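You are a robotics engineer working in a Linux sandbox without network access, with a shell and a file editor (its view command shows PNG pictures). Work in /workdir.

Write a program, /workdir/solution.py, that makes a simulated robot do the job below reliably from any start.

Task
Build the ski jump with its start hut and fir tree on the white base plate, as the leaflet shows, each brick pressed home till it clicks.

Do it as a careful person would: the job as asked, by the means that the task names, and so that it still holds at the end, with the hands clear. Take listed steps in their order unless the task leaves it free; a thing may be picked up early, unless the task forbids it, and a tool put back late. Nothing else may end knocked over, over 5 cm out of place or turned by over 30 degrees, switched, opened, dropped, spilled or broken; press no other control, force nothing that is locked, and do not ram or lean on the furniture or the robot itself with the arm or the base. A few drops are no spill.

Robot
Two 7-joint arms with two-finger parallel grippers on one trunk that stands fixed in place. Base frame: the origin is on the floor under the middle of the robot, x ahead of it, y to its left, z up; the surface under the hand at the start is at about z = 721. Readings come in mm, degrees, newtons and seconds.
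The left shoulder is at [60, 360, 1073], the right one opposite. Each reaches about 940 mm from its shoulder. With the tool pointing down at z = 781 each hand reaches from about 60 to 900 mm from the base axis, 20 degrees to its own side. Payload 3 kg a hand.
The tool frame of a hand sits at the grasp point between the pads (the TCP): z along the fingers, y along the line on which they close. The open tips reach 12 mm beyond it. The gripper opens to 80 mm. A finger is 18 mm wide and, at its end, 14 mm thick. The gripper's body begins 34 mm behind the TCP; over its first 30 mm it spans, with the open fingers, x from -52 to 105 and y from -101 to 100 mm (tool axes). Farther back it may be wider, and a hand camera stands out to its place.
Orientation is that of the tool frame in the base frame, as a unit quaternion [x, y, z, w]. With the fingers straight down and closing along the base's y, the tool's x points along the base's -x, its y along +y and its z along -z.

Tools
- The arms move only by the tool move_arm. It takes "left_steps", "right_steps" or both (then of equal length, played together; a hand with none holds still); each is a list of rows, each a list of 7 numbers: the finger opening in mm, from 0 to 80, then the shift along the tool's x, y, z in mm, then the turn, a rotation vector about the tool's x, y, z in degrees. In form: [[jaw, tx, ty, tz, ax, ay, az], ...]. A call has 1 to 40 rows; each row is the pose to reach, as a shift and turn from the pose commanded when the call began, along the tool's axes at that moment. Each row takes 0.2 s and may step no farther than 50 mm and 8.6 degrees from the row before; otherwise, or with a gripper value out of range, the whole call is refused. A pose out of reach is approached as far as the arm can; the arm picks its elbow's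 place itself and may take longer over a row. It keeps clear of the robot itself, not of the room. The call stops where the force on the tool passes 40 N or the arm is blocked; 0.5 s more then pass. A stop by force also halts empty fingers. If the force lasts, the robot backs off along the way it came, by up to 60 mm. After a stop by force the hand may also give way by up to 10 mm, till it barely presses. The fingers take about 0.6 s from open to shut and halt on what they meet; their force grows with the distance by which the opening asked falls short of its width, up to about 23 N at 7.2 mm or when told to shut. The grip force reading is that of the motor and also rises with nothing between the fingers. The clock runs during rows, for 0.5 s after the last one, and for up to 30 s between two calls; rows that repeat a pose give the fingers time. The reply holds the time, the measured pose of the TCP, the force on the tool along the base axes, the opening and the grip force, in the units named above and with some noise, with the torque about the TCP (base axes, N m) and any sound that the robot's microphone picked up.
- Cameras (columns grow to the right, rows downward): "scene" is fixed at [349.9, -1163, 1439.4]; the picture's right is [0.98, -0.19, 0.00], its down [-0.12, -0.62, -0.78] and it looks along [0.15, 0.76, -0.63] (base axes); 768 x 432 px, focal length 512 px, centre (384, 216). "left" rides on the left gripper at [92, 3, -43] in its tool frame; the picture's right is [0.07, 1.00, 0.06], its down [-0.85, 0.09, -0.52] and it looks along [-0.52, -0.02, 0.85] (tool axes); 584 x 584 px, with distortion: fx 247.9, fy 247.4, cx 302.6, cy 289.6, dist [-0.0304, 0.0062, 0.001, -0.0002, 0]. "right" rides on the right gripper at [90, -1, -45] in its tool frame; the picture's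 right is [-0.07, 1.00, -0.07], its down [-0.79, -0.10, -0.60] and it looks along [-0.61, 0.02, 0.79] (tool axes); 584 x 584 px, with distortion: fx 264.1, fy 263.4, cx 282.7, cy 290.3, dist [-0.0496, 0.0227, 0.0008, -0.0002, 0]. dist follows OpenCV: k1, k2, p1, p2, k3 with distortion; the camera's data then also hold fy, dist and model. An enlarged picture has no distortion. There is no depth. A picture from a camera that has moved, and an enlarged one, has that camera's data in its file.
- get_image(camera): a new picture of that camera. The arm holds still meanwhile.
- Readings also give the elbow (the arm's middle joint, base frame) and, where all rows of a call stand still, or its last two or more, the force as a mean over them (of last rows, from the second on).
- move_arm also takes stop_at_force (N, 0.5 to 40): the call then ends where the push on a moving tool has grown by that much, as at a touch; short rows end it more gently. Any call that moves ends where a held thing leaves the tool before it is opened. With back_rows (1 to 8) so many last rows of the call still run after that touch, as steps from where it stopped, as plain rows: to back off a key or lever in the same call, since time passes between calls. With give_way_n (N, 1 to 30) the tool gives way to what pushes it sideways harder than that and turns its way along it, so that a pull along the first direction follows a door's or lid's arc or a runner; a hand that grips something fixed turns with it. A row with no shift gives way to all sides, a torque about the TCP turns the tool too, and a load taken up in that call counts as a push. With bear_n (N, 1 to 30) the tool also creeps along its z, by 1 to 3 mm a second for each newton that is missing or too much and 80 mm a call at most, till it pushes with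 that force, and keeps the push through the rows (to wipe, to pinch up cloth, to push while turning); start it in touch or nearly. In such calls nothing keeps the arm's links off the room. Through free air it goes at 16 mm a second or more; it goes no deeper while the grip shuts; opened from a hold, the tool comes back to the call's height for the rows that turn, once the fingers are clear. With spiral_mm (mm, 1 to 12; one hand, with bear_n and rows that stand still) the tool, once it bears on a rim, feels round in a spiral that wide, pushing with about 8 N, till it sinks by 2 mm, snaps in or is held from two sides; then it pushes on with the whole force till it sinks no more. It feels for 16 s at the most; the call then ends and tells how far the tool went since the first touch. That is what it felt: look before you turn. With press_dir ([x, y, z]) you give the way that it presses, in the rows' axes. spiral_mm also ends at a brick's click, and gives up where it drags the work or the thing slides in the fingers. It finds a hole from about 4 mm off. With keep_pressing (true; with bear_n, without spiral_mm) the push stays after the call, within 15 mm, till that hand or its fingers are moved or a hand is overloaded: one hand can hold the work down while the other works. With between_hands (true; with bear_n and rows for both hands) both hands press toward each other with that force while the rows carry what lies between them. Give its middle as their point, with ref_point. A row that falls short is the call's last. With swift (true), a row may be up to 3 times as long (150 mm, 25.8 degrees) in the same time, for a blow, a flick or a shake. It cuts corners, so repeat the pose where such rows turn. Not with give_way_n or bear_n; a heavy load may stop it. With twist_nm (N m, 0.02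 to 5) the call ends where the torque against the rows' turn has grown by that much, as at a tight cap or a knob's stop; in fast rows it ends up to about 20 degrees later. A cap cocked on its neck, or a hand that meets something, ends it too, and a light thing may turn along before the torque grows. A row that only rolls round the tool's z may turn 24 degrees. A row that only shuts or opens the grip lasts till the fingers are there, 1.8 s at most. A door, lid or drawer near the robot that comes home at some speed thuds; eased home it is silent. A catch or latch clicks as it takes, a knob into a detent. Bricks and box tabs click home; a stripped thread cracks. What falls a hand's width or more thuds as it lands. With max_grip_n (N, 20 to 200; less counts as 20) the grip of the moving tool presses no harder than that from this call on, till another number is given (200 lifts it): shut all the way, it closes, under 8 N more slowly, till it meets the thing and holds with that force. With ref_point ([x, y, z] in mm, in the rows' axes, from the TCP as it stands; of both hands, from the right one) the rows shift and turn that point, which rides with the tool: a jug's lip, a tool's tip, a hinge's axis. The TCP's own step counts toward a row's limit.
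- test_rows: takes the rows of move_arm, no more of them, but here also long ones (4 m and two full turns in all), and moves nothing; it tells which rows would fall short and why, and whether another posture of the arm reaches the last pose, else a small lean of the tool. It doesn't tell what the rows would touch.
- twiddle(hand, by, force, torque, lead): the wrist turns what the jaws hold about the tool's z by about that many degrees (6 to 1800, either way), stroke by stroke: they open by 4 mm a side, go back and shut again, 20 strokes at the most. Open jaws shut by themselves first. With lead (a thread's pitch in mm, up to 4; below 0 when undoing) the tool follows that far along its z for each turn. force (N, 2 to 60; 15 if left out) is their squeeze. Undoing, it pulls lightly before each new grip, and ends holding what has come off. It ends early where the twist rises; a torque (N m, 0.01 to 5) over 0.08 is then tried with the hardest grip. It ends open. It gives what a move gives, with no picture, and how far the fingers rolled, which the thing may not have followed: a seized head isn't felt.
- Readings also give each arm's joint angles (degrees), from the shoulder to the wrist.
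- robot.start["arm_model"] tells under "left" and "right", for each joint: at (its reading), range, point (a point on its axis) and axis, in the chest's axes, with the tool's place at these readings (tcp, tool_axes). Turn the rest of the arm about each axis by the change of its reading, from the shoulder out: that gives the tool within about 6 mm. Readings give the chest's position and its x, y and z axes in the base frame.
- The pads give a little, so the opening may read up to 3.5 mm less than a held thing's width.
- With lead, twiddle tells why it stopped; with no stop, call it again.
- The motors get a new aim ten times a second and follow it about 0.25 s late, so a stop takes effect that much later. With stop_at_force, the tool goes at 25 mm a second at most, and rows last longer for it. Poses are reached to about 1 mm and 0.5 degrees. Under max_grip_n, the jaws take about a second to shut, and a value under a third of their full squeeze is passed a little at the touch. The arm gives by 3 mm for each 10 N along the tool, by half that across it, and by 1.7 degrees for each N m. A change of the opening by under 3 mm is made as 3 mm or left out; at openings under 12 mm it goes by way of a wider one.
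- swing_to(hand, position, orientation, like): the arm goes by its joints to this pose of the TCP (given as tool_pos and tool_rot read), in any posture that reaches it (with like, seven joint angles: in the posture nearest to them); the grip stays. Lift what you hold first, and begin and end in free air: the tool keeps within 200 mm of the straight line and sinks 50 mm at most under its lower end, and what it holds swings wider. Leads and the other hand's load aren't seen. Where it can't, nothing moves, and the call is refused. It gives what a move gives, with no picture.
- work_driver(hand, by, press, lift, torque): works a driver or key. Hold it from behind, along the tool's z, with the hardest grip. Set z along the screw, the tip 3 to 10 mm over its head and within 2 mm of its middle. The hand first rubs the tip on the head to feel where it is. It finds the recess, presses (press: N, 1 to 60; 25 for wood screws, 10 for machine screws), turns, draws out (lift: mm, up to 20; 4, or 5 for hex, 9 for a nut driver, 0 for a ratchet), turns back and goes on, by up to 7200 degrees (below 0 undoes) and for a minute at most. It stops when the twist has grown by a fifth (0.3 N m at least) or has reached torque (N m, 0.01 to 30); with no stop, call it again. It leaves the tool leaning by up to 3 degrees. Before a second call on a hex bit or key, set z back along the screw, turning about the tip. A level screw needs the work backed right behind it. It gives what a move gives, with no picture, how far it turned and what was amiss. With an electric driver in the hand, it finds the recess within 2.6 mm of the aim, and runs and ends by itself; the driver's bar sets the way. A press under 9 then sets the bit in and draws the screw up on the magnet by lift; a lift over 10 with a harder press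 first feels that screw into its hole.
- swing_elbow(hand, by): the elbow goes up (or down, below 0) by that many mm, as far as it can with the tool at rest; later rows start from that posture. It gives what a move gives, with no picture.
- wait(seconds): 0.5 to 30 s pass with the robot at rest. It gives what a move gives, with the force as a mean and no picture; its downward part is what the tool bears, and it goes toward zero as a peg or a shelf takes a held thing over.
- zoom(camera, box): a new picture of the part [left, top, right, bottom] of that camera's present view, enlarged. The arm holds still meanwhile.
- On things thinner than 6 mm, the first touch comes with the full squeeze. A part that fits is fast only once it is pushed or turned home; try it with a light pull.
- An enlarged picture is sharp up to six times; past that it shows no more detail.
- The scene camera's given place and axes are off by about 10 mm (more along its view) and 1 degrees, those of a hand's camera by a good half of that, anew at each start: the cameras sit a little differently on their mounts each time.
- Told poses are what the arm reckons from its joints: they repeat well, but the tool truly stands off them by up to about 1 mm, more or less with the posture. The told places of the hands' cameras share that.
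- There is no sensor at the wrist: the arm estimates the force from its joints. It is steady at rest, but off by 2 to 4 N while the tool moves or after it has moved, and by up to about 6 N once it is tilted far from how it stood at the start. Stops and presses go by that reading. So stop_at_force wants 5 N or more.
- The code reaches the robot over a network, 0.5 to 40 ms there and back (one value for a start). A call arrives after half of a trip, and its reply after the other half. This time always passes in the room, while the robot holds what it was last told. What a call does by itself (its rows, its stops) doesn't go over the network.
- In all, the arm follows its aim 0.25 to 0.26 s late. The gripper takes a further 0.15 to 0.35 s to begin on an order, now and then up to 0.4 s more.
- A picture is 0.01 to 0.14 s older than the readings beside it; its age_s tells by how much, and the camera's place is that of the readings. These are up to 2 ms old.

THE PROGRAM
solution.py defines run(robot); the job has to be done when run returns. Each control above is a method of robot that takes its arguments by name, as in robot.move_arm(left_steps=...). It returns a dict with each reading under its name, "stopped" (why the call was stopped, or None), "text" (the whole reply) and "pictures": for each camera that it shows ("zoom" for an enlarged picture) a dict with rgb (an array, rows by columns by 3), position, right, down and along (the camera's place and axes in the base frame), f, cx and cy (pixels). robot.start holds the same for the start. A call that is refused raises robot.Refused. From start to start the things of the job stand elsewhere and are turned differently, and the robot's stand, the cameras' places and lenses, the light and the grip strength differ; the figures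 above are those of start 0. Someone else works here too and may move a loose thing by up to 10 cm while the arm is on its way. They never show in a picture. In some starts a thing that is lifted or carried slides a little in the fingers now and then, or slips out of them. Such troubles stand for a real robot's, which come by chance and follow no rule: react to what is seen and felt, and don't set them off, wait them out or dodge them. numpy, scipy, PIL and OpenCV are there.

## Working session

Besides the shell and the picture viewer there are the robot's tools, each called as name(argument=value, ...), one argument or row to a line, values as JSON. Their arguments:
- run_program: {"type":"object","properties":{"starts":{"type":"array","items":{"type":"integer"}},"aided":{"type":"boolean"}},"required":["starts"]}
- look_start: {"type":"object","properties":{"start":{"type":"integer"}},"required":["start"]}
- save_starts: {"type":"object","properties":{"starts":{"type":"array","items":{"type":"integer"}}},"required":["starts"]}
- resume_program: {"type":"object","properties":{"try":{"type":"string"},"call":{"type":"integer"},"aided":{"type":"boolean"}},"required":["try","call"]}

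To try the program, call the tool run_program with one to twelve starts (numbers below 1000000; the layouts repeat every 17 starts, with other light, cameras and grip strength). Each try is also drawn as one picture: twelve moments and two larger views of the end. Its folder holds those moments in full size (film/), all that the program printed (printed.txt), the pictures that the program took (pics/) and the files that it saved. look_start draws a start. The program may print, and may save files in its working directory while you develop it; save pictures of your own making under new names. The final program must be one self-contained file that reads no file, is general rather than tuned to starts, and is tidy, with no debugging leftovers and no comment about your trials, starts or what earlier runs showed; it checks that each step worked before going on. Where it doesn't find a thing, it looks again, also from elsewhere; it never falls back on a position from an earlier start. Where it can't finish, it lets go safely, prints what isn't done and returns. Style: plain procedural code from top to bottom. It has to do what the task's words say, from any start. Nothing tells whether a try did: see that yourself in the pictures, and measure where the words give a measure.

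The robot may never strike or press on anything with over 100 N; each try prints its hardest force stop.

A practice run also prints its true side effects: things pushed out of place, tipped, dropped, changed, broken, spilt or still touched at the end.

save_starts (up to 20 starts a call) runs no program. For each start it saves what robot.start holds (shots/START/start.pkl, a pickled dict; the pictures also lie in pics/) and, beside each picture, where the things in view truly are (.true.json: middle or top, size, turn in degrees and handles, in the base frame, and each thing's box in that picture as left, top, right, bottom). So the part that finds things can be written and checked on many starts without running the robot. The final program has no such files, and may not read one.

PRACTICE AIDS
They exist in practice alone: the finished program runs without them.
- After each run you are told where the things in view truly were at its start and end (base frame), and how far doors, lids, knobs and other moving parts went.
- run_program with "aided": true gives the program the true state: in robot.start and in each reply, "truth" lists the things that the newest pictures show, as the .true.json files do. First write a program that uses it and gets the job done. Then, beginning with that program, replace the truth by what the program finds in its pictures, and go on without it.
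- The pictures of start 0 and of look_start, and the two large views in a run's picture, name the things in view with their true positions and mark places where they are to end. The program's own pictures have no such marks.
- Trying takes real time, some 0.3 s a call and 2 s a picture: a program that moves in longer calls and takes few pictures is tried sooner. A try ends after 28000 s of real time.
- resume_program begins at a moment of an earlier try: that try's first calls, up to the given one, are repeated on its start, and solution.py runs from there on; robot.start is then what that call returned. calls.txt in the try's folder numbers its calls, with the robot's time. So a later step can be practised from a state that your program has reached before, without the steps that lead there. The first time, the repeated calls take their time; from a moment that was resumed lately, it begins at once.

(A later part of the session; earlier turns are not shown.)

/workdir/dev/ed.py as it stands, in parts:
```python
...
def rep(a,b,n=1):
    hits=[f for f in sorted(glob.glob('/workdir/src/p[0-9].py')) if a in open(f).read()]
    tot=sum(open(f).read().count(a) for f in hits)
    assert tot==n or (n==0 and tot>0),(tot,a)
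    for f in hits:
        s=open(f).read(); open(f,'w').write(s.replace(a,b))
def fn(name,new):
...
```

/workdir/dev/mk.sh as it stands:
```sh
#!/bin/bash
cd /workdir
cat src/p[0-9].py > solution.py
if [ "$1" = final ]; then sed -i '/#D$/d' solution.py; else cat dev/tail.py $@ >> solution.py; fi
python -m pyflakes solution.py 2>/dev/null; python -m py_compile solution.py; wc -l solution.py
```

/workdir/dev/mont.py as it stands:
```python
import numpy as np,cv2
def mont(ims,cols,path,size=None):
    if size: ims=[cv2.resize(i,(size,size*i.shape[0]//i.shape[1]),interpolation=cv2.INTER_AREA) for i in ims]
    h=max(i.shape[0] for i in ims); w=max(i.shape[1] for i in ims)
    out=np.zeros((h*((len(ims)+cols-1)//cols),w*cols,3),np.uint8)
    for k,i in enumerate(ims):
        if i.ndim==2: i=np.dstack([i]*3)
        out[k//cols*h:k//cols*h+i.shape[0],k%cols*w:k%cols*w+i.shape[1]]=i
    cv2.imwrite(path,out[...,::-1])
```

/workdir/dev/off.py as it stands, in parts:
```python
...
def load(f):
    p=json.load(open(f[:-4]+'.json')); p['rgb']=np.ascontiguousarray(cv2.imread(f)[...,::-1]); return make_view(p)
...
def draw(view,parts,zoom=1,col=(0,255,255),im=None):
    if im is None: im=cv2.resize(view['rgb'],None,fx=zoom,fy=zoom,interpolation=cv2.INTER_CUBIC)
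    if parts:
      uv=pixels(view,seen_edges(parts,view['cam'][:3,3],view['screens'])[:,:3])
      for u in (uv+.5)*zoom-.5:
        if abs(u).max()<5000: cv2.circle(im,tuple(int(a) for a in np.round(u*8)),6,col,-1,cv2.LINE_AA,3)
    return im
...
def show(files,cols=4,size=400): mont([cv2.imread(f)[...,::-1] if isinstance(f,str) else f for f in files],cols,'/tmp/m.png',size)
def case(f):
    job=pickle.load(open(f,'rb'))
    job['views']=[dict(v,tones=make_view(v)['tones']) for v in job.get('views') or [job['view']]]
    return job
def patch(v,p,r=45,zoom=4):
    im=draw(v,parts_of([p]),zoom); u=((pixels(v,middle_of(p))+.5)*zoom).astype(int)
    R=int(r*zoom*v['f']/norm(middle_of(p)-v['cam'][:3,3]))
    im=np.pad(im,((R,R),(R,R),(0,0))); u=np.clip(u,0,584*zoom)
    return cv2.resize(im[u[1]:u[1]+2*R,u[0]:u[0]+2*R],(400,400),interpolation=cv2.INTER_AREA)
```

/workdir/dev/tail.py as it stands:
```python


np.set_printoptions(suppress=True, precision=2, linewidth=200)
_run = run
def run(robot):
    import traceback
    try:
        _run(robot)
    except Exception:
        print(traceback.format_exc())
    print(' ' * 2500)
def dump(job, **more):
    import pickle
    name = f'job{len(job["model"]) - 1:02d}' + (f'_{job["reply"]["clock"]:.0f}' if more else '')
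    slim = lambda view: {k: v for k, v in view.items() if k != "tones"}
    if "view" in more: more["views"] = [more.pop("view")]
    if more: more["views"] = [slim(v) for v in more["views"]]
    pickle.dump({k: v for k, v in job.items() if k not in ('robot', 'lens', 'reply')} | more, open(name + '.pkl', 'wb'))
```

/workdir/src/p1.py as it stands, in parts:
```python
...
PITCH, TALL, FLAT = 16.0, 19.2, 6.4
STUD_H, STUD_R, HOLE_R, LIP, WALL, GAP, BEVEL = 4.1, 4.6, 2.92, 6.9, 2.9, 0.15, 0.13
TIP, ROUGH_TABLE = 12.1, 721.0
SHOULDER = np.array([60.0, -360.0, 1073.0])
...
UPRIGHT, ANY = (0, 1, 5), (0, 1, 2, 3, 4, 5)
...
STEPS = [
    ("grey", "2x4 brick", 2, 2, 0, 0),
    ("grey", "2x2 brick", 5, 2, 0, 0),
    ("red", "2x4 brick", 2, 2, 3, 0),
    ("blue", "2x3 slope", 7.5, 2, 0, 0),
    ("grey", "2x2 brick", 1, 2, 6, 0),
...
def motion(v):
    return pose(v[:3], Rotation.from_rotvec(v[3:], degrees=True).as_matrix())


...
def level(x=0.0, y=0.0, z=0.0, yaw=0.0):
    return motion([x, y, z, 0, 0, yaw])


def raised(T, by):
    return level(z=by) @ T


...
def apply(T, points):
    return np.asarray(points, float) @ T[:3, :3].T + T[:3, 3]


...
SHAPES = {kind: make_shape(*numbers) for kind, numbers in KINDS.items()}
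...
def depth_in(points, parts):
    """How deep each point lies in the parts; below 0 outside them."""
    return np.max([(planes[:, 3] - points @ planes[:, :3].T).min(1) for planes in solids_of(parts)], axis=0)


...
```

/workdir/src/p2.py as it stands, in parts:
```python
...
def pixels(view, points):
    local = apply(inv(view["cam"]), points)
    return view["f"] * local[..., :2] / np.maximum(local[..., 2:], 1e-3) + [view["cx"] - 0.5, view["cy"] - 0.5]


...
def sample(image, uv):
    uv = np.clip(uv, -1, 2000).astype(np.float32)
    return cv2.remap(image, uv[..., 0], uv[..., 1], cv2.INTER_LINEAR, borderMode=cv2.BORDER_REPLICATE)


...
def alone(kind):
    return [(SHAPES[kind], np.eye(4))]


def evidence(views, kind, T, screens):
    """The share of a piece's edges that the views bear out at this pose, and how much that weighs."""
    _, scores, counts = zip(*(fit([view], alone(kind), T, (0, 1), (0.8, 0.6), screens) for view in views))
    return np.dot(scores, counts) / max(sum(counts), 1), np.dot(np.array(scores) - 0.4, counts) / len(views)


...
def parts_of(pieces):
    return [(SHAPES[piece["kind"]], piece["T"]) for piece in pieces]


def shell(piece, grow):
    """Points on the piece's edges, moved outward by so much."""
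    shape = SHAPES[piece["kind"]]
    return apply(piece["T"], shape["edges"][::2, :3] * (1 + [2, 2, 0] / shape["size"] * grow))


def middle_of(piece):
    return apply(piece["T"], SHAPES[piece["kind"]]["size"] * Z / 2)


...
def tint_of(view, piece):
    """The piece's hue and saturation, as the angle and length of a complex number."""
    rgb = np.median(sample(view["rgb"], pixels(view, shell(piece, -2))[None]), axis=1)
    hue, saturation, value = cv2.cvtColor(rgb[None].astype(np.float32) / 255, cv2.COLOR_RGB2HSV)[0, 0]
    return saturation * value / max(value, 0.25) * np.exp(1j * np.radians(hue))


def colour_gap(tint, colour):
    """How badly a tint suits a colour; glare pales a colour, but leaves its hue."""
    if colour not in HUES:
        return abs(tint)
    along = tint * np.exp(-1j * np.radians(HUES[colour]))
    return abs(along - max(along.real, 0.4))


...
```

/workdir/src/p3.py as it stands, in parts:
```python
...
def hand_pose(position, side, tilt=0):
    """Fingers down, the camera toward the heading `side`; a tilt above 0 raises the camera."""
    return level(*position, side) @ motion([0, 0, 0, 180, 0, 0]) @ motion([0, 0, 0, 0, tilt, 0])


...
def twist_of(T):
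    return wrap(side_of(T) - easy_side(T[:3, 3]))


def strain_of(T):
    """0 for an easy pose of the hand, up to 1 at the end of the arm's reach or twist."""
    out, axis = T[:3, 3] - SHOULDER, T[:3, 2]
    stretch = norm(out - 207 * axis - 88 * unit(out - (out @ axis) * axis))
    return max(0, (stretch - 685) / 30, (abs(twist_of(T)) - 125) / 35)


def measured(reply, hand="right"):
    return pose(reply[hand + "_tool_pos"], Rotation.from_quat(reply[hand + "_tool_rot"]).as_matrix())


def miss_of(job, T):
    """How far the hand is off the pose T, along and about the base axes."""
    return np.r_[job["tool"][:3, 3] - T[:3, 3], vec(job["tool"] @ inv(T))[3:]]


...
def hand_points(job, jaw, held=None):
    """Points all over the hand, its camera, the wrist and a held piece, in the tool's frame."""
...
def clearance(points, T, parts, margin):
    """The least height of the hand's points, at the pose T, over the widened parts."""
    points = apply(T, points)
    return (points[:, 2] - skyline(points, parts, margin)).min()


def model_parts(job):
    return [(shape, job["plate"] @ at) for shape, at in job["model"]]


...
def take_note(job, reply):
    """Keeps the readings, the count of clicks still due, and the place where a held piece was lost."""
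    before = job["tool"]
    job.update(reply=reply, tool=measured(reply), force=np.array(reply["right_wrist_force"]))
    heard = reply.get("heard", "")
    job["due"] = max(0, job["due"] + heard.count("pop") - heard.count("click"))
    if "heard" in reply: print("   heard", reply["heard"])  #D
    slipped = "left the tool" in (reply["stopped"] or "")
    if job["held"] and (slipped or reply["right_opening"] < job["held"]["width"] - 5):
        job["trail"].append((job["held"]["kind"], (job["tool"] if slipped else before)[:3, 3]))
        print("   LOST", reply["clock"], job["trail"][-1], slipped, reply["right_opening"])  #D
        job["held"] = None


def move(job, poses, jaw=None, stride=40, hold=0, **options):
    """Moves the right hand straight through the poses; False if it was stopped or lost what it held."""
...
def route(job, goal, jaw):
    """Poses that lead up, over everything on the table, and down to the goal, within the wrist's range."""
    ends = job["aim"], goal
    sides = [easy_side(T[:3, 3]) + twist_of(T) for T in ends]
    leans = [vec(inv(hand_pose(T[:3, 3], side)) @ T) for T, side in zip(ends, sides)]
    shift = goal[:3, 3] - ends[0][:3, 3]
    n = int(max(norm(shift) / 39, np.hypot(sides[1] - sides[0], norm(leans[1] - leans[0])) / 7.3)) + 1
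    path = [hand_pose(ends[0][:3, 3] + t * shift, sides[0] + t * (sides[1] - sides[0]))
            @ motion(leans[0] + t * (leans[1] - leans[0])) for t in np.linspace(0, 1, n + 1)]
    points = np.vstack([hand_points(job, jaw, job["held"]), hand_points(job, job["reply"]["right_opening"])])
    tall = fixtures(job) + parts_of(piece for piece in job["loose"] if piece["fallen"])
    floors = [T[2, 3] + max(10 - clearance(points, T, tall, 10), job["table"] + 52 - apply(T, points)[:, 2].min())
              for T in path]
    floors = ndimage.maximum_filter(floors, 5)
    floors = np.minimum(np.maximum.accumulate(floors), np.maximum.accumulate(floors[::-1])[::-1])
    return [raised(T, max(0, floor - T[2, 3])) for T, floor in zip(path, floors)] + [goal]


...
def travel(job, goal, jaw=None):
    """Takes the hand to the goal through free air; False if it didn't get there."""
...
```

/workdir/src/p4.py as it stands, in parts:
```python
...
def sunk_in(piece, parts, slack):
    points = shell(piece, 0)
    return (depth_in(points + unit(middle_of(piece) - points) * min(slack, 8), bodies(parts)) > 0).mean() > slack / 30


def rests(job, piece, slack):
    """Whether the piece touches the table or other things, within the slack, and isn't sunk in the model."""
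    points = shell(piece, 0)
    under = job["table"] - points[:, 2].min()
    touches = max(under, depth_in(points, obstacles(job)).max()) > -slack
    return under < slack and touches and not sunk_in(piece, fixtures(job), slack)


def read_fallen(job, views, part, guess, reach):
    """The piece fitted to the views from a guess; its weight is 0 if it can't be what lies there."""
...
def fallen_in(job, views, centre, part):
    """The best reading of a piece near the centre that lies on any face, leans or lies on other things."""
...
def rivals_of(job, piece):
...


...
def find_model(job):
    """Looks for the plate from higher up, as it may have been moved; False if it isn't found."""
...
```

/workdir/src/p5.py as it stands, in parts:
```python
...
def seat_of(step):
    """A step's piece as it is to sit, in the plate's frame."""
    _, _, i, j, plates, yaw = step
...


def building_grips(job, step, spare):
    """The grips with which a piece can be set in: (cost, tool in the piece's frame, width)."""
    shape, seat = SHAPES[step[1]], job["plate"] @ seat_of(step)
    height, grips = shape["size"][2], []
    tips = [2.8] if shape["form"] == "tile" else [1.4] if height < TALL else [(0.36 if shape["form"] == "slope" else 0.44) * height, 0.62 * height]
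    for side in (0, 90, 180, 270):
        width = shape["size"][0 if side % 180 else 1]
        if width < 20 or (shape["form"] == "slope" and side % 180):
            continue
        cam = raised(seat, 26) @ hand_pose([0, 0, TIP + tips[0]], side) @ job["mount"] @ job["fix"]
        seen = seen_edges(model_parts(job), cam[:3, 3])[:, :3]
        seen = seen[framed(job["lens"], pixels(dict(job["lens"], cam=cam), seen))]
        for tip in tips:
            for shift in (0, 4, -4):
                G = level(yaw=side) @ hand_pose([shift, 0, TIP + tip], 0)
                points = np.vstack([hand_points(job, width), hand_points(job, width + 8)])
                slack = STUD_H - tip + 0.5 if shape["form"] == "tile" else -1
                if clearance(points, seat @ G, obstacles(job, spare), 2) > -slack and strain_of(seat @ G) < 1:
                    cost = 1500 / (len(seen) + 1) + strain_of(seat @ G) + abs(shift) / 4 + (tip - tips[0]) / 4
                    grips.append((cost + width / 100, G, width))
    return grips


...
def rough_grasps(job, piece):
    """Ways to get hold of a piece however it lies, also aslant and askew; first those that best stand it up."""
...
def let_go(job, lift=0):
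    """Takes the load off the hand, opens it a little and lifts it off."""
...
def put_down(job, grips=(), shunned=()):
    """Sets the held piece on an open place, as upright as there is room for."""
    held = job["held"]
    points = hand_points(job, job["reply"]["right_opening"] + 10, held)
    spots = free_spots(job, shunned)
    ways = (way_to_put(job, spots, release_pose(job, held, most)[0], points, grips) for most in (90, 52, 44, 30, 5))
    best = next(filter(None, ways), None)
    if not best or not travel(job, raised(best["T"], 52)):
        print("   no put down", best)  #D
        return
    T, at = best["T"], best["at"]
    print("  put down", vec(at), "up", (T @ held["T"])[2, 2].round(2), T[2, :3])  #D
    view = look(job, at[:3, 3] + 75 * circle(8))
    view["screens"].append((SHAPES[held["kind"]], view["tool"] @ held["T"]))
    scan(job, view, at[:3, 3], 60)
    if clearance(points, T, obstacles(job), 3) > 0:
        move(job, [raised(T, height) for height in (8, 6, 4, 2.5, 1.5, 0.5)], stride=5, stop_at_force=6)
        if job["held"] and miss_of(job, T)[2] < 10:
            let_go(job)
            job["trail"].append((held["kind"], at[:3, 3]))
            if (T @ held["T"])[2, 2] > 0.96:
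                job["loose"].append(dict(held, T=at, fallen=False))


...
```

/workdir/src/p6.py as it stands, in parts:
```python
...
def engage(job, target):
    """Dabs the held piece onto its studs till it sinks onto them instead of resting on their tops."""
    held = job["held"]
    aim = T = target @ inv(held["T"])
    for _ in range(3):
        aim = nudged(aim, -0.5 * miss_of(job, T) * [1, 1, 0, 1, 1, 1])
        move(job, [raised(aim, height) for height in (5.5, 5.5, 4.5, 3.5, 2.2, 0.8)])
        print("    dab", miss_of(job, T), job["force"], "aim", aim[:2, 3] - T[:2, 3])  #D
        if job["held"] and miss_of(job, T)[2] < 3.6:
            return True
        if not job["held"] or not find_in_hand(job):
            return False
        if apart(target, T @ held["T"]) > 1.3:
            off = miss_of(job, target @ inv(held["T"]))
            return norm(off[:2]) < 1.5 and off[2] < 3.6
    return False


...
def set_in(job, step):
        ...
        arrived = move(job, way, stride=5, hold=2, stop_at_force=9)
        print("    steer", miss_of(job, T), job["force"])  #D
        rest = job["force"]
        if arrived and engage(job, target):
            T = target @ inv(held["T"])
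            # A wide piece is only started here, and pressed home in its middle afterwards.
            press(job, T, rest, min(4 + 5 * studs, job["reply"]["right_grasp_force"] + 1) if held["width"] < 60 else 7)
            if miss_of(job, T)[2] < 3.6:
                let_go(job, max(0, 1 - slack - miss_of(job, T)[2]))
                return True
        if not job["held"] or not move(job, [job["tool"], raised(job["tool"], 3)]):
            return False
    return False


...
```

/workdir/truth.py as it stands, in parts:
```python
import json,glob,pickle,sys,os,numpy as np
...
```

```bash
cd /workdir && cat dev/x_head.py | head -30; awk '$2>=365 && $2<=396' runs/025_start15/calls.txt | tr '\n' ';'; tail -3 runs/025_start15/calls.txt; dev/lg 025_start15 | awk '/^STEP.*black/{f=1} /^STEP.*4x4/{f=0} f' | grep -vE '^ (at|take|seen|down|shut|slack|model|in hand)' | cut -c1-150
```

```text
import numpy as np
def st(r,tag): print(tag,r['clock'],r['right_tool_pos'],r['right_wrist_force'],r['right_torque'],r['right_opening'],r['right_grasp_force'],r.get('heard'),(r['stopped'] or '')[:70])
275 365.9 s move_arm;276 367.0 s move_arm;277 367.9 s move_arm;278 370.7 s move_arm;279 370.7 s zoom;280 371.0 s zoom;281 373.2 s move_arm;282 374.9 s move_arm;283 375.6 s move_arm;284 376.4 s move_arm;285 377.1 s move_arm;286 377.9 s move_arm;287 378.6 s move_arm;288 379.4 s move_arm;289 380.7 s move_arm;290 381.6 s move_arm;291 381.7 s zoom;292 383.3 s move_arm;293 384.8 s move_arm;294 385.5 s move_arm;295 386.3 s move_arm;296 387.0 s move_arm;297 387.8 s move_arm;298 388.5 s move_arm;299 389.2 s move_arm;300 390.0 s move_arm;301 390.7 s move_arm;302 391.5 s move_arm;303 392.2 s move_arm;304 393.5 s move_arm;305 395.1 s move_arm;306 395.1 s zoom;307 395.5 s test_rows;518 651.9 s move_arm
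519 651.9 s zoom
520 654.2 s move_arm
STEP ('black', '2x4 plate', 1, 2, 16, 90) 481.8
 steer [-0.22 0.26 6.24 0 -0.41 0.02] [-0.5 0.9 1.5]
 heard click
 dab [1.08 -0.24 4.44 0.04 -0.16 0.13] [-1.2 0.7 7.7] aim [0.11 -0.13]
 dab [-0.42 -0.24 3.34 0.09 0.1 0.13] [-1.8 0.8 5.6] aim [-0.43 -0.01]
 press -1.0 [-0.08 -0.01 3.05 0.05 -0.08 0 ] [-2.3 0.4 8.2]
 press -2.8 [0.02 -0.01 2.85 0.08 -0.19 0 ] [-2.1 0.1 10.9]
 heard click
 press -4.6 [0.12 -0.01 -0.05 0.05 -0.08 0 ] [-1 0.1 8.9]
 unload [-0.8 1.2 1.3]
 seated [0.25 0.14 -0.19 -0.27 -0.3 -0.04] 0.8
STEP ('red', '2x2 slope', 1, 3, 17, 90) 509.0
 steer [0.39 -0.23 6.06 0.18 0.13 0.05] [-1 -1 1.6]
 dab [0.69 -0.23 3.06 0.07 0.09 0.05] [-1.1 -0.8 5.8] aim [-0.19 0.11]
 press -1.0 [0.59 -0.13 2.86 0.17 -0.23 0.05] [-0.1 0.5 5.8]
 press -2.8 [0.59 -0.03 2.26 0.17 -0.23 -0.06] [-1.1 0.6 9.3]
 press -4.6 [0.49 -0.23 0.16 0.17 -0.23 -0.06] [-1.1 0.2 8.7]
 press -6.4 [0.49 -0.13 0.06 0.07 -0.27 -0.06] [-2.5 0.4 12.7]
 press -8.2 [0.79 -0.03 -0.04 -0.22 -0.12 -0.06] [-4 0.7 17.7]
 press -10.0 [0.79 -0.03 -0.04 -0.22 -0.12 -0.06] [-2.3 0.1 19.5]
 press -11.8 [0.89 -0.03 -0.14 -0.22 -0.12 -0.06] [-3.9 0.3 23.5]
 heard click
 unload [-1 0 2.1]
 seated [0.48 0.09 0 0.04 -1.01 0.36] 0.89
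STEP ('red', '2x2 slope', 1, 1, 17, -90) 535.9
 steer [0.05 0.13 6.34 -0.1 0.01 -0.24] [-0.7 -0.6 1.3]
 dab [0.15 0.23 3.64 -0.21 -0.02 0.13] [-1.7 -0.2 6.1] aim [-0.02 -0.07]
 dab [0.25 0.23 3.24 -0.1 0.01 0.13] [-1.8 0.4 6.2] aim [-0.1 -0.18]
 press -1.0 [0.31 0.22 3.14 0.05 -0.04 0.27] [0.1 0.9 8.2]
 press -2.8 [0.41 0.12 2.34 0.05 -0.04 0.27] [-0.5 1 10.2]
 heard click
 press -4.6 [0.21 0.02 0.04 -0.06 -0.08 0.27] [0 1.1 9.7]
 unload [0.1 0.7 2.2]
 seated [0.11 0.04 0.05 -0.4 -0.67 0.52] 0.81
```

```bash
cd /workdir && cat > dev/x_res.py <<'E'

def resumed(robot, path, upto):
    import pickle
    job = pickle.load(open('/workdir/runs/' + path, 'rb'))
    r = robot.get_image(camera="right")
    job.update(robot=robot, reply=robot.start, tool=measured(robot.start), aim=measured(robot.start), lens=r["pictures"]["right"],
               jaw=robot.start["right_opening"], held=None)
    job["model"] = job["model"][:1] + [(SHAPES[s[1]], seat_of(s)) for s in STEPS[:upto]]
    return job

def poke(job, i, j, z, side, most=30):
    T = job["plate"] @ level(PITCH * (i - 6), PITCH * (j - 4), z, side) @ hand_pose([0, 0, TIP], 0)
    print("POKE", i, j, z, round(twist_of(T)), clearance(hand_points(job, 0), T, model_parts(job), 1))
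    if strain_of(T) > 1: T = T @ level(yaw=180)
    travel(job, raised(T, 25), 0)
    move(job, [raised(T, 3)], stride=5, hold=1)
    rest = job["force"]
    while (job["force"] - rest)[2] < most and job["aim"][2, 3] > T[2, 3] - 14 and miss_of(job, T)[2] > -2:
        move(job, [raised(job["aim"], -1.2)])
        print("    ", miss_of(job, T)[:3], job["force"] - rest)
    move(job, [raised(T, 0)], hold=1)
    move(job, [raised(T, 25)], stride=10)
E
cat > /tmp/x.py <<'E'
def run(robot):
    job = resumed(robot, '025_start15/job18.pkl', 19)
    job["loose"] = []
    find_model(job)
    poke(job, 1, 2, 21 * FLAT + STUD_H, 90, 32)
    print(' ' * 2500)
E
dev/mk.sh dev/x_res.py /tmp/x.py
```

```text
1476 solution.py
```

resume_program(
  try="025_start15",
  call=520,
)

```text
start 15: the program ran to its end; ended at 675 s after 21 calls; force stops 1, the hardest at 40 N; side effects: none; picture: runs/027_start15/film.png
truly, at the start (base frame, mm): white base plate middle [666.0, -414.0, 715.0], turned 123.0 degrees; grey two-by-four brick middle [411.0, -223.0, 722.0], turned 107.0 degrees; grey two-by-two brick middle [605.0, -228.0, 722.0], turned 139.0 degrees; blue two-by-three sloped brick middle [663.0, -655.0, 722.0], turned -122.0 degrees; red two-by-four brick middle [487.0, -109.0, 722.0], turned 121.0 degrees; blue two-by-three sloped brick middle [536.0, -170.0, 722.0], turned -45.0 degrees; grey two-by-two brick middle [505.0, -369.0, 722.0], turned 159.0 degrees; blue two-by-three sloped brick middle [619.0, -700.0, 722.0], turned -56.0 degrees; blue one-by-two building tile middle [491.0, -284.0, 713.0], turned -60.0 degrees; orange two-by-two sloped brick middle [687.0, -761.0, 722.0], turned 144.0 degrees; yellow three-by-four building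 plate middle [583.0, -523.0, 715.0], turned -58.0 degrees; red one-by-two window frame middle [775.0, -575.0, 731.0], turned -39.0 degrees; red one-by-two window frame middle [403.0, -294.0, 731.0], turned 130.0 degrees; black two-by-four building plate middle [318.0, -200.0, 715.0], turned -63.0 degrees; brown two-by-two brick middle [762.0, -784.0, 722.0], turned -62.0 degrees; red two-by-two sloped brick middle [358.0, -103.0, 722.0], turned 98.0 degrees
truly, at the end (base frame, mm): white base plate middle [644.0, -412.0, 715.0], turned 125.0 degrees; grey two-by-four brick middle [581.0, -378.0, 728.0], turned -55.0 degrees; grey two-by-two brick middle [571.0, -365.0, 767.0], turned -55.0 degrees; blue two-by-three sloped brick middle [631.0, -450.0, 728.0], turned -55.0 degrees; red two-by-four brick middle [581.0, -378.0, 747.0], turned -55.0 degrees; blue two-by-three sloped brick middle [595.0, -398.0, 767.0], turned -55.0 degrees; grey two-by-two brick middle [608.0, -417.0, 728.0], turned 35.0 degrees; blue two-by-three sloped brick middle [613.0, -424.0, 747.0], turned -55.0 degrees; blue one-by-two building tile middle [650.0, -476.0, 720.0], turned 35.0 degrees; orange two-by-two sloped brick middle [663.0, -496.0, 728.0], turned 125.0 degrees; yellow three-by-four building plate middle [576.0, -371.0, 779.0], turned -145.0 degrees; red one-by-two window frame middle [591.0, -351.0, 802.0], turned -55.0 degrees; red one-by-two window frame middle [552.0, -379.0, 802.0], turned 125.0 degrees; black two-by-four building plate middle [572.0, -365.0, 824.0], turned -145.0 degrees; red two-by-two sloped brick middle [585.0, -355.0, 837.0], turned 35.0 degrees; red two-by-two sloped brick middle [559.0, -374.0, 837.0], turned -145.0 degrees
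```

```bash
cd /workdir && dev/lg 027_start15 | head -40; cat > /tmp/x.py <<'E'
def run(robot):
    job = resumed(robot, '025_start15/job10.pkl', 11)
    find_model(job)
    poke(job, 1.5, 1.5, 11 * FLAT + STUD_H, 90, 32)
    find_model(job)
    poke(job, 1, 3.5, 17 * FLAT + STUD_H, 90, 14)
    find_model(job)
    poke(job, 1.5, 1.5, 11 * FLAT + STUD_H, 90, 32)
    print(' ' * 2500)
E
dev/mk.sh dev/x_res.py /tmp/x.py
```

```text
 at [680 -374 987] off [-0.2 0.1 -0.3 0 -0.2 0.1] tw -4 [1 21 -0 101 -7 66 -36]
 refound [-0.28 0.28 0 0 0 0.11] 0.82
POKE 1 2 138.5 171 1.1368683772161603e-13
 at [572 -365 885] off [-0.3 0.2 0.2 0.1 0.1 -0.2] tw -9 [-1 11 1 135 0 34 -36]
 [0.3 0.05 1.38] [0.2 0 0 ]
 [0.3 0.05 1.28] [-0.6 -0.2 2.5]
 [0.3 0.05 1.28] [-1.3 -0.2 4.8]
 [0.4 0.05 1.28] [-2.9 -0.2 9 ]
 [0.4 0.05 1.28] [-4 -0.2 11.3]
 [0.6 0.05 1.18] [-4.6 -0.4 13.7]
 [0.5 0.05 1.28] [-4.8 0 15.7]
 [0.5 0.05 1.28] [-3.9 -0.1 17.4]
 [0.5 0.05 1.28] [-4.9 -0.3 19.8]
 [0.5 0.05 1.28] [-6.5 -0.3 23.9]
 [0.6 0.05 1.28] [-7.4 -0.4 26.1]
 [0.7 0.25 1.28] [-7.9 0 28.7]
 [0.8 0.25 1.28] [-9 -0.4 31 ]
 [0.8 0.25 1.28] [-9.6 -0.5 33.1]
1479 solution.py
```

resume_program(
  try="025_start15",
  call=290,
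)

```text
start 15: the program ran to its end; ended at 437 s after 57 calls; force stops 1, the hardest at 40 N; side effects: the hand isn't clear of jump; picture: runs/028_start15/film.png
truly, at the start (base frame, mm): white base plate middle [666.0, -414.0, 715.0], turned 123.0 degrees; grey two-by-four brick middle [411.0, -223.0, 722.0], turned 107.0 degrees; grey two-by-two brick middle [605.0, -228.0, 722.0], turned 139.0 degrees; blue two-by-three sloped brick middle [663.0, -655.0, 722.0], turned -122.0 degrees; red two-by-four brick middle [487.0, -109.0, 722.0], turned 121.0 degrees; blue two-by-three sloped brick middle [536.0, -170.0, 722.0], turned -45.0 degrees; grey two-by-two brick middle [505.0, -369.0, 722.0], turned 159.0 degrees; blue two-by-three sloped brick middle [619.0, -700.0, 722.0], turned -56.0 degrees; blue one-by-two building tile middle [491.0, -284.0, 713.0], turned -60.0 degrees; orange two-by-two sloped brick middle [687.0, -761.0, 722.0], turned 144.0 degrees; yellow three-by-four building plate middle [583.0, -523.0, 715.0], turned -58.0 degrees; red one-by-two window frame middle [775.0, -575.0, 731.0], turned -39.0 degrees; red one-by-two window frame middle [403.0, -294.0, 731.0], turned 130.0 degrees; black two-by-four building plate middle [318.0, -200.0, 715.0], turned -63.0 degrees; brown two-by-two brick middle [762.0, -784.0, 722.0], turned -62.0 degrees; red two-by-two sloped brick middle [358.0, -103.0, 722.0], turned 98.0 degrees
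truly, at the end (base frame, mm): white base plate middle [653.0, -413.0, 715.0], turned 124.0 degrees; grey two-by-four brick middle [591.0, -378.0, 728.0], turned -56.0 degrees; grey two-by-two brick middle [582.0, -365.0, 767.0], turned -56.0 degrees; blue two-by-three sloped brick middle [640.0, -451.0, 728.0], turned -56.0 degrees; red two-by-four brick middle [591.0, -378.0, 747.0], turned -56.0 degrees; blue two-by-three sloped brick middle [605.0, -398.0, 767.0], turned -56.0 degrees; grey two-by-two brick middle [618.0, -418.0, 728.0], turned 34.0 degrees; blue two-by-three sloped brick middle [622.0, -424.0, 747.0], turned -56.0 degrees; blue one-by-two building tile middle [658.0, -477.0, 720.0], turned 34.0 degrees; orange two-by-two sloped brick middle [671.0, -497.0, 728.0], turned 124.0 degrees; yellow three-by-four building plate middle [587.0, -371.0, 779.0], turned -146.0 degrees; red one-by-two window frame middle [602.0, -351.0, 802.0], turned -56.0 degrees; red one-by-two window frame middle [403.0, -294.0, 731.0], turned 130.0 degrees; black two-by-four building plate middle [318.0, -200.0, 715.0], turned -63.0 degrees; brown two-by-two brick middle [762.0, -784.0, 722.0], turned -62.0 degrees; red two-by-two sloped brick middle [358.0, -103.0, 722.0], turned 98.0 degrees
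```

```bash
cd /workdir && dev/lg 028_start15 | head -70
```

```text
 at [690 -375 988] off [-0.6 -0.2 0.1 -0.2 0.3 -0.2] tw -4 [16 24 -18 98 0 67 -41]
 refound [0.27 -0.11 0 0 0 -0.07] 0.82
POKE 1.5 1.5 74.5 170 0.0
 at [581 -375 821] off [-0.9 -0.2 -0.1 -0.3 0 0 ] tw -10 [13 22 -13 133 11 26 -43]
 [-0.76 -0.51 1.98] [-0.1 -0.3 -0.1]
 heard click
 [-0.76 -0.51 1.58] [-0.7 -0.3 1.9]
 [-0.76 -0.51 1.58] [-1.7 -0.3 5.1]
 [-0.76 -0.51 1.58] [-2.7 -0.4 7.5]
 [-0.66 -0.81 1.58] [-3.3 -0.7 9.3]
 [-0.46 -0.81 1.48] [-4.3 -0.5 11.8]
 [-0.16 -0.71 1.48] [-5 -0.7 14.1]
 [-0.16 -0.71 1.48] [-4.8 -1.1 17.9]
 [-0.16 -0.71 1.48] [-5.9 -1.3 20.5]
 [-0.16 -0.71 1.48] [-6.8 -1.2 23.1]
 [-0.16 -0.71 1.48] [-7.7 -1.3 25.4]
 [0.04 -0.71 1.28] [-8.6 -1.3 27.6]
 [0.14 -0.71 1.28] [-10.2 -1.4 31.9]
 [0.34 -0.71 1.28] [-11 -1.6 34.3]
 at [691 -375 988] off [-0.5 -0.2 -0 0.1 0 0.1] tw -4 [15 24 -17 98 0 67 -41]
 refound [-0.59 0.03 0 0 0 0.17] 0.82
POKE 1 3.5 112.9 168 0.0
 at [603 -350 860] off [-0.9 -0.2 0.4 -0.1 -0 -0.1] tw -12 [15 19 -14 129 8 33 -38]
 [-0.68 -0.27 1.78] [0.2 0 0.4]
 [-0.48 -0.07 1.38] [0.4 0.3 1.8]
 [-0.28 0.03 1.18] [0.1 0.3 4.5]
 [0.02 0.23 1.08] [-1 0.3 6.6]
 [0.02 0.23 1.08] [0.2 2.1 8.5]
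 [0.02 0.23 1.08] [-0.7 1.9 10.6]
 [0.12 0.23 1.08] [-1.5 1.9 12.9]
 [0.42 0.43 1.08] [-2.6 2.6 17.2]
 at [691 -375 988] off [-0.1 -0.7 -0 -0.2 0.1 -0.4] tw -4 [16 24 -18 98 0 67 -41]
 refound [0.08 -1.14 0 0 0 0.23] 0.79
POKE 1.5 1.5 74.5 171 0.0
 at [580 -376 820] off [-0.7 -0.3 -0.4 0 -0.1 0 ] tw -9 [12 22 -13 133 11 26 -43]
 [-0.59 -0.01 1.88] [0 -0.2 -0.1]
 [-0.49 0.09 1.38] [-0.1 0 1.4]
 [-0.49 0.09 1.38] [-1.5 -0.4 5.1]
 [-0.49 0.09 1.38] [-2.5 -0.2 7.5]
 [-0.29 -0.01 1.38] [-3.2 -1 9.5]
 [0.01 -0.01 1.28] [-4.8 -0.1 14.3]
 [-0.09 -0.01 1.18] [-3.6 -0.3 15.3]
 [0.41 -0.01 1.18] [-4.6 -0.2 18.4]
 [0.41 -0.01 1.18] [-5.4 0 20.1]
 [0.51 -0.01 1.18] [-6.4 0.1 22.6]
 [0.51 -0.01 1.18] [-7.5 0.1 25.3]
 [0.51 -0.01 1.18] [-8.9 0.3 29.5]
 [0.51 -0.11 1.18] [-9.9 0 31.7]
 [0.61 -0.11 1.18] [-10.8 0.1 34.1]
```

```bash
cd /workdir && cp -r src bak/src_025 && cat dev/ed.py && cat > /tmp/e.py <<'E'
exec(open('/workdir/dev/ed.py').read())
# slides
rep('''job["held"]["width"] - 5):''','''job["held"]["width"] - 10):''')
rep('''    floors = [T[2, 3] + max(10 - clearance(points, T, tall, 10), job["table"] + 52 - apply(T, points)[:, 2].min())
''','''    air = SLIDE if job["held"] else 10
    floors = [T[2, 3] + max(air - clearance(points, T, tall, 10), job["table"] + 52 - apply(T, points)[:, 2].min())
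''')
rep('''TIP, ROUGH_TABLE = 12.1, 721.0''','''TIP, SLIDE, ROUGH_TABLE = 12.1, 23.0, 721.0''')
rep('''    tips = [2.8] if shape["form"] == "tile" else [1.4] if height < TALL else [(0.36 if shape["form"] == "slope" else 0.44) * height, 0.62 * height]
''','''    tips = {"tile": [2.8], "slope": [6.9, 11.9]}.get(shape["form"], [1.4] if height < TALL else [8.4, 11.9])
''')
fn('let_go','''def let_go(job, aim, lift=0):
    """Takes the load off the hand, back to the line of that aim, opens it a little and lifts it off."""
    job["held"] = None
    move(job, [raised(aim, miss_of(job, aim)[2] + lift)])
    print("   unload", job["force"])  #D
    move(job, [job["aim"]], job["reply"]["right_opening"] + 9, hold=1)
    move(job, [raised(job["aim"], 40)], stride=15)
''')
rep('''            let_go(job)
            job["trail"]''','''            let_go(job, job["aim"])
            job["trail"]''')
rep('''        let_go(job)
    move(job, [raised(job["tool"], max''','''        let_go(job, job["aim"])
    move(job, [raised(job["tool"], max''')
rep('''            T = target @ inv(held["T"])
            # A wide''','''            T, aim = target @ inv(held["T"]), job["aim"]
            job["due"] = 1 if miss_of(job, T)[2] > 2 else job["due"]
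            # A wide''')
rep('''let_go(job, max(0, 1 - slack''','''let_go(job, aim, max(0, 1 - slack''')
E
python /tmp/e.py; cat > /tmp/a.py <<'E'
exec(open('/workdir/dev/off.py').read())
ims=[]
for f in sorted(glob.glob('runs/025_start12/job11_1???.pkl')):
    job=pickle.load(open(f,'rb'))
    if 'place' in job and norm(job['place'][:2]-[712,-135])<20:
        job=case(f); print(f,job['place'])
        T=level(714,-134,job['table']+7.85,-37)@motion([0,0,0,0,90,0])@level(z=-19.2,yaw=90)
        for e in (job['easel'],[]):
            j=dict(job,easel=e); t=time.time(); p=fallen_in(j,job['views'],job['place'],job['part']); print(p['score'],p['weight'],middle_of(p) if p['weight'] else 0,time.time()-t)
        ims+=[draw(v,parts_of([p])+[(CARD,job['easel'][0][1])]) for v in job['views']]
        j=dict(job,lens=pickle.load(open('shots/12/start.pkl','rb'))['pictures']['right'],reply=dict(right_opening=80))
        gs=rough_grasps(j,p); print(len(gs),[round(g['cost'],1) for g in gs[:5]],apply(inv(job['easel'][0][1]),shell(p,0)).max(0))
show(ims,3,500)
E
python /tmp/a.py
```

```text
import glob
def rep(a,b,n=1):
    hits=[f for f in sorted(glob.glob('/workdir/src/p[0-9].py')) if a in open(f).read()]
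    tot=sum(open(f).read().count(a) for f in hits)
    assert tot==n or (n==0 and tot>0),(tot,a)
    for f in hits:
        s=open(f).read(); open(f,'w').write(s.replace(a,b))
def fn(name,new):
    import re
    for f in sorted(glob.glob('/workdir/src/p[0-9].py')):
        s=open(f).read(); m=re.search(r'^def '+name+r'\(.*?(?=\n\n\n|\n\n\Z|\n\Z)',s,re.S|re.M)
        if m:
            e=m.end()+(3 if not new.strip() and s[m.end():m.end()+3]=='\n\n\n' else 0)
            open(f,'w').write(s[:m.start()]+new.strip('\n')+s[e:]); return
    raise KeyError(name)
runs/025_start12/job11_1138.pkl [ 712.35 -140.31  727.41]
0 0 0 1.7545104026794434
0.6219083702101067 32.54656096414899 [ 714.08 -132.59  723.23] 3.037055492401123
40 [np.float64(4.7), np.float64(5.0), np.float64(5.4), np.float64(5.7), np.float64(5.7)] [-103.28    2.54   16.17]
runs/025_start12/job11_1368.pkl [ 710.24 -137.11  727.41]
0.4169405273781594 2.247443298835806 [ 706.27 -130.05  723.14] 3.1103992462158203
0.6630295236639013 38.57766347070552 [ 714.5  -132.39  722.83] 3.6735002994537354
40 [np.float64(4.6), np.float64(4.9), np.float64(5.4), np.float64(5.6), np.float64(5.6)] [-103.3     2.99   15.25]
```

View /tmp/m.png

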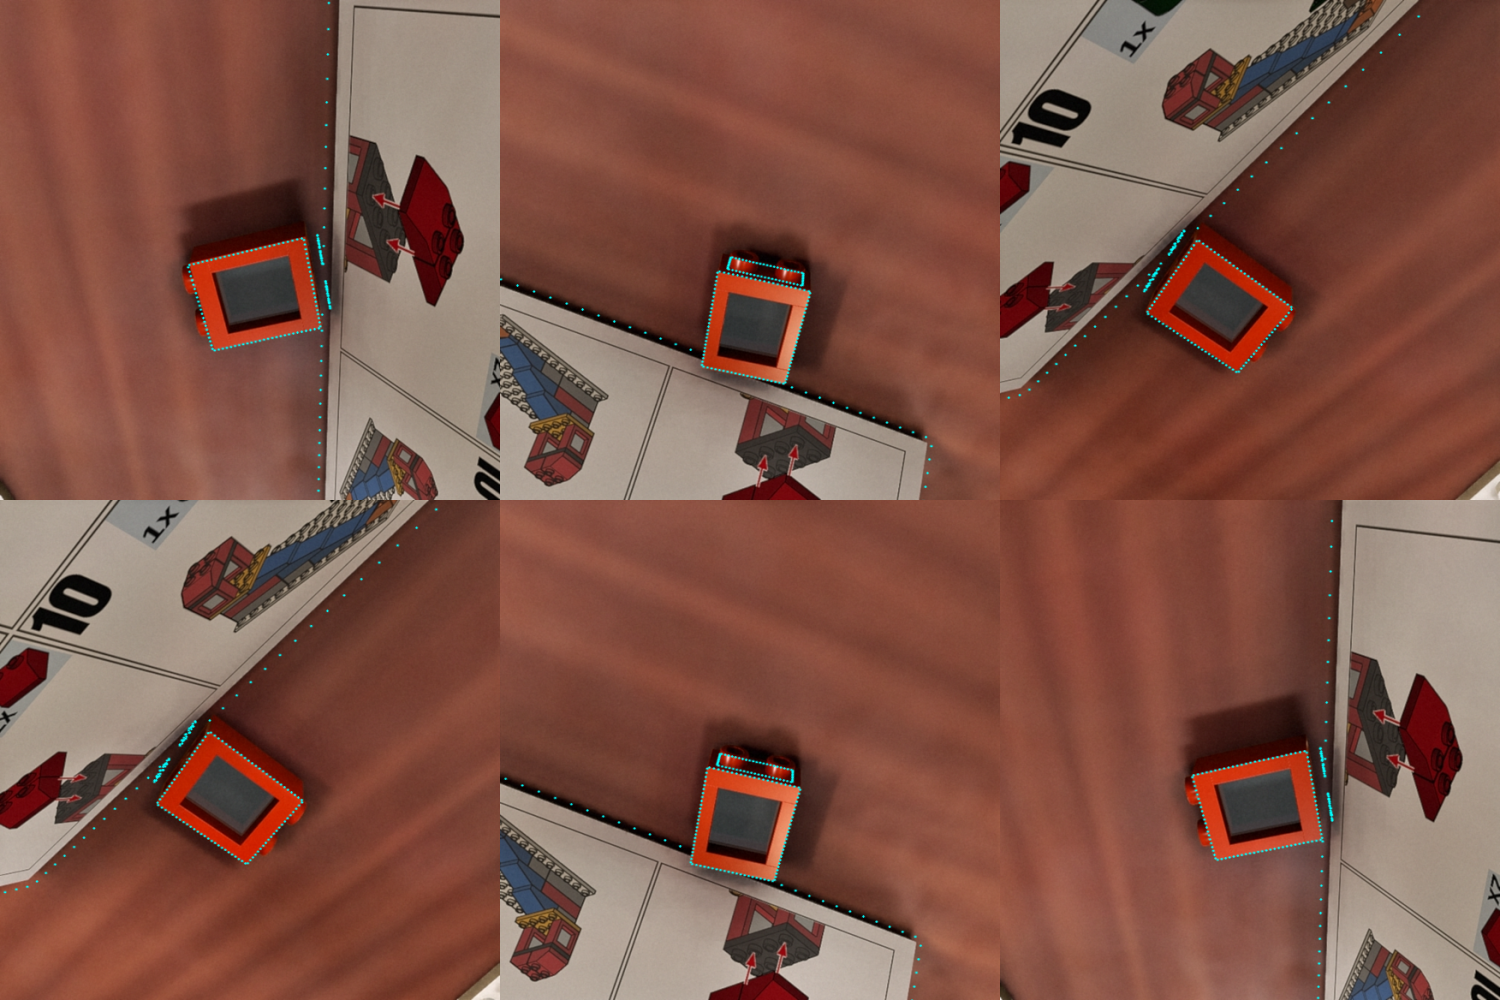

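```bash
cd /workdir && cat > /tmp/a.py <<'E'
exec(open('/workdir/dev/off.py').read())
job=case('runs/025_start12/job11_677.pkl')
p=fallen_in(job,job['views'],job['place'],job['part']); T=p['T']; s=np.sign(T[2,1]); print(p['score'],p['weight'])
ims=[]
for v in job['views']:
    x,z=np.meshgrid(np.arange(-20,20,.1),np.arange(44,-6,-.1)); g=apply(T,np.dstack([x,0*x+s*7.85,z]))
    im=sample(v['rgb'],pixels(v,g)); ims.append(im); t=sample(v['tones'],pixels(v,g))
    from scipy.signal import find_peaks
    a=norm(np.diff(t[200:300].mean(0),axis=0),axis=1); print(x[0][find_peaks(a,height=a.max()*.3)[0]]+.05)
    a=norm(np.diff(t[:,150:250].mean(1),axis=0),axis=1); print(z[:,0][find_peaks(a,height=a.max()*.3)[0]]-.05)
E
python /tmp/a.py
```

```text
0.8334918552608953 56.642935754090324
[-15.15 -10.45  -8.35  11.65  16.25]
[38.25 32.05 28.05  6.45  0.05]
[-15.85 -10.95   7.15  10.85]
[38.45 31.95 30.55  6.35  0.15 -0.45]
[-15.85 -10.95  -9.35  10.95  15.75  17.25]
[38.35 31.95  9.45  6.55  5.85  0.05]
```

```bash
cd /workdir && cat > /tmp/e.py <<'E'
exec(open('/workdir/dev/ed.py').read())
fn('rests','''def rests(job, piece, slack):
    """Whether the piece touches the table or other pieces, within the slack, and isn't sunk in model or leaflet."""
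    points = shell(piece, 0)
    under = job["table"] - points[:, 2].min()
    touches = max(under, depth_in(points, model_parts(job) + parts_of(job["loose"])).max()) > -slack
    printed = depth_in(middle_of(piece)[None], job["easel"])[0] > 8
    return under < slack and touches and not printed and not sunk_in(piece, model_parts(job), slack)
''')
fn('read_fallen','''def read_fallen(job, views, part, guess, reach):
    """The piece fitted to the views from a guess; its weight is 0 if it can't be what lies there."""
    (colour, kind), model = part, model_parts(job)
    T = fit(views, alone(kind), guess, ANY, (reach, 0.7 * reach, 0.5 * reach), model)[0]
    T = fit(views, alone(kind), T, ANY, (1.2, 0.8), model)[0]
    score, weight = evidence(views, kind, T, model)
    piece = dict(kind=kind, T=T, score=score, weight=weight, fallen=True)
    piece["tints"] = [min((tint_of(view, piece) for view in views), key=lambda tint: colour_gap(tint, colour))]
    if weight > 0 and colour_gap(piece["tints"][0], colour) < 0.2 and rests(job, piece, 3):
        rivals = [evidence(views, other["kind"], other["T"], model)[1] for other in rivals_of(job, piece)]
        if weight > 1.15 * max(rivals, default=0):
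            return piece
    return dict(piece, weight=0)
''')
E
python /tmp/e.py; cat > /tmp/a.py <<'E'
exec(open('/workdir/dev/off.py').read())
ims=[]
for f in ['1138','1368','1921']:
        job=case(f'runs/025_start12/job11_{f}.pkl')
        p=fallen_in(job,job['views'],job['place'],job['part']); print(job['place'],p['score'],p['weight'],(middle_of(p),p['T'][:3,2]) if p['weight'] else 0)
        if p['weight']:
          for r in (2,4):
            q=read_fallen(job,job['views'],job['part'],p['T']@motion([0,0,38.4,180,0,0]),r); print('  flip',q['score'],q['weight'],middle_of(q),q['T'][:3,2],[evidence([v],'window',x['T'],[]) for x in (p,q) for v in job['views']])
          ims+=[patch(v,q,40) for v in job['views']]
        else: ims+=[v['rgb'] for v in job['views']]
show(ims,3,350)
E
python /tmp/a.py | sed 's/np.float64//g; s/\([0-9]\.[0-9][0-9]\)[0-9]*/\1/g'
```

```text
[ 712.35 -140.31  727.41] 0.62 32.54 (array([ 714.08, -132.59,  723.23]), array([ 0.62,  0.78, -0.01]))
  flip 0.82 0 [ 714.5 -132.2  722.8] [-0.63 -0.78 -0.  ] [((0.56), (23.60)), ((0.67), (43.22)), ((0.61), (30.81)), ((0.86), (43.37)), ((0.81), (59.46)), ((0.81), (38.84))]
  flip 0.82 0 [ 714.5 -132.2  722.8] [-0.63 -0.78 -0.  ] [((0.56), (23.60)), ((0.67), (43.22)), ((0.61), (30.81)), ((0.86), (43.37)), ((0.81), (59.47)), ((0.81), (38.88))]
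[ 710.24 -137.11  727.41] 0.66 38.57 (array([ 714.5 , -132.39,  722.83]), array([0.63, 0.78, 0.  ]))
  flip 0.82 0 [ 714.5  -132.38  722.86] [-0.63 -0.78 -0.  ] [((0.58), (26.53)), ((0.71), (49.80)), ((0.67), (39.39)), ((0.80), (37.79)), ((0.81), (58.95)), ((0.84), (42.24))]
  flip 0.82 0 [ 714.5  -132.38  722.86] [-0.63 -0.78 -0.  ] [((0.58), (26.53)), ((0.71), (49.80)), ((0.67), (39.39)), ((0.80), (37.78)), ((0.81), (58.92)), ((0.84), (42.28))]
[ 924.23 -341.    727.41] 0 0 0
```

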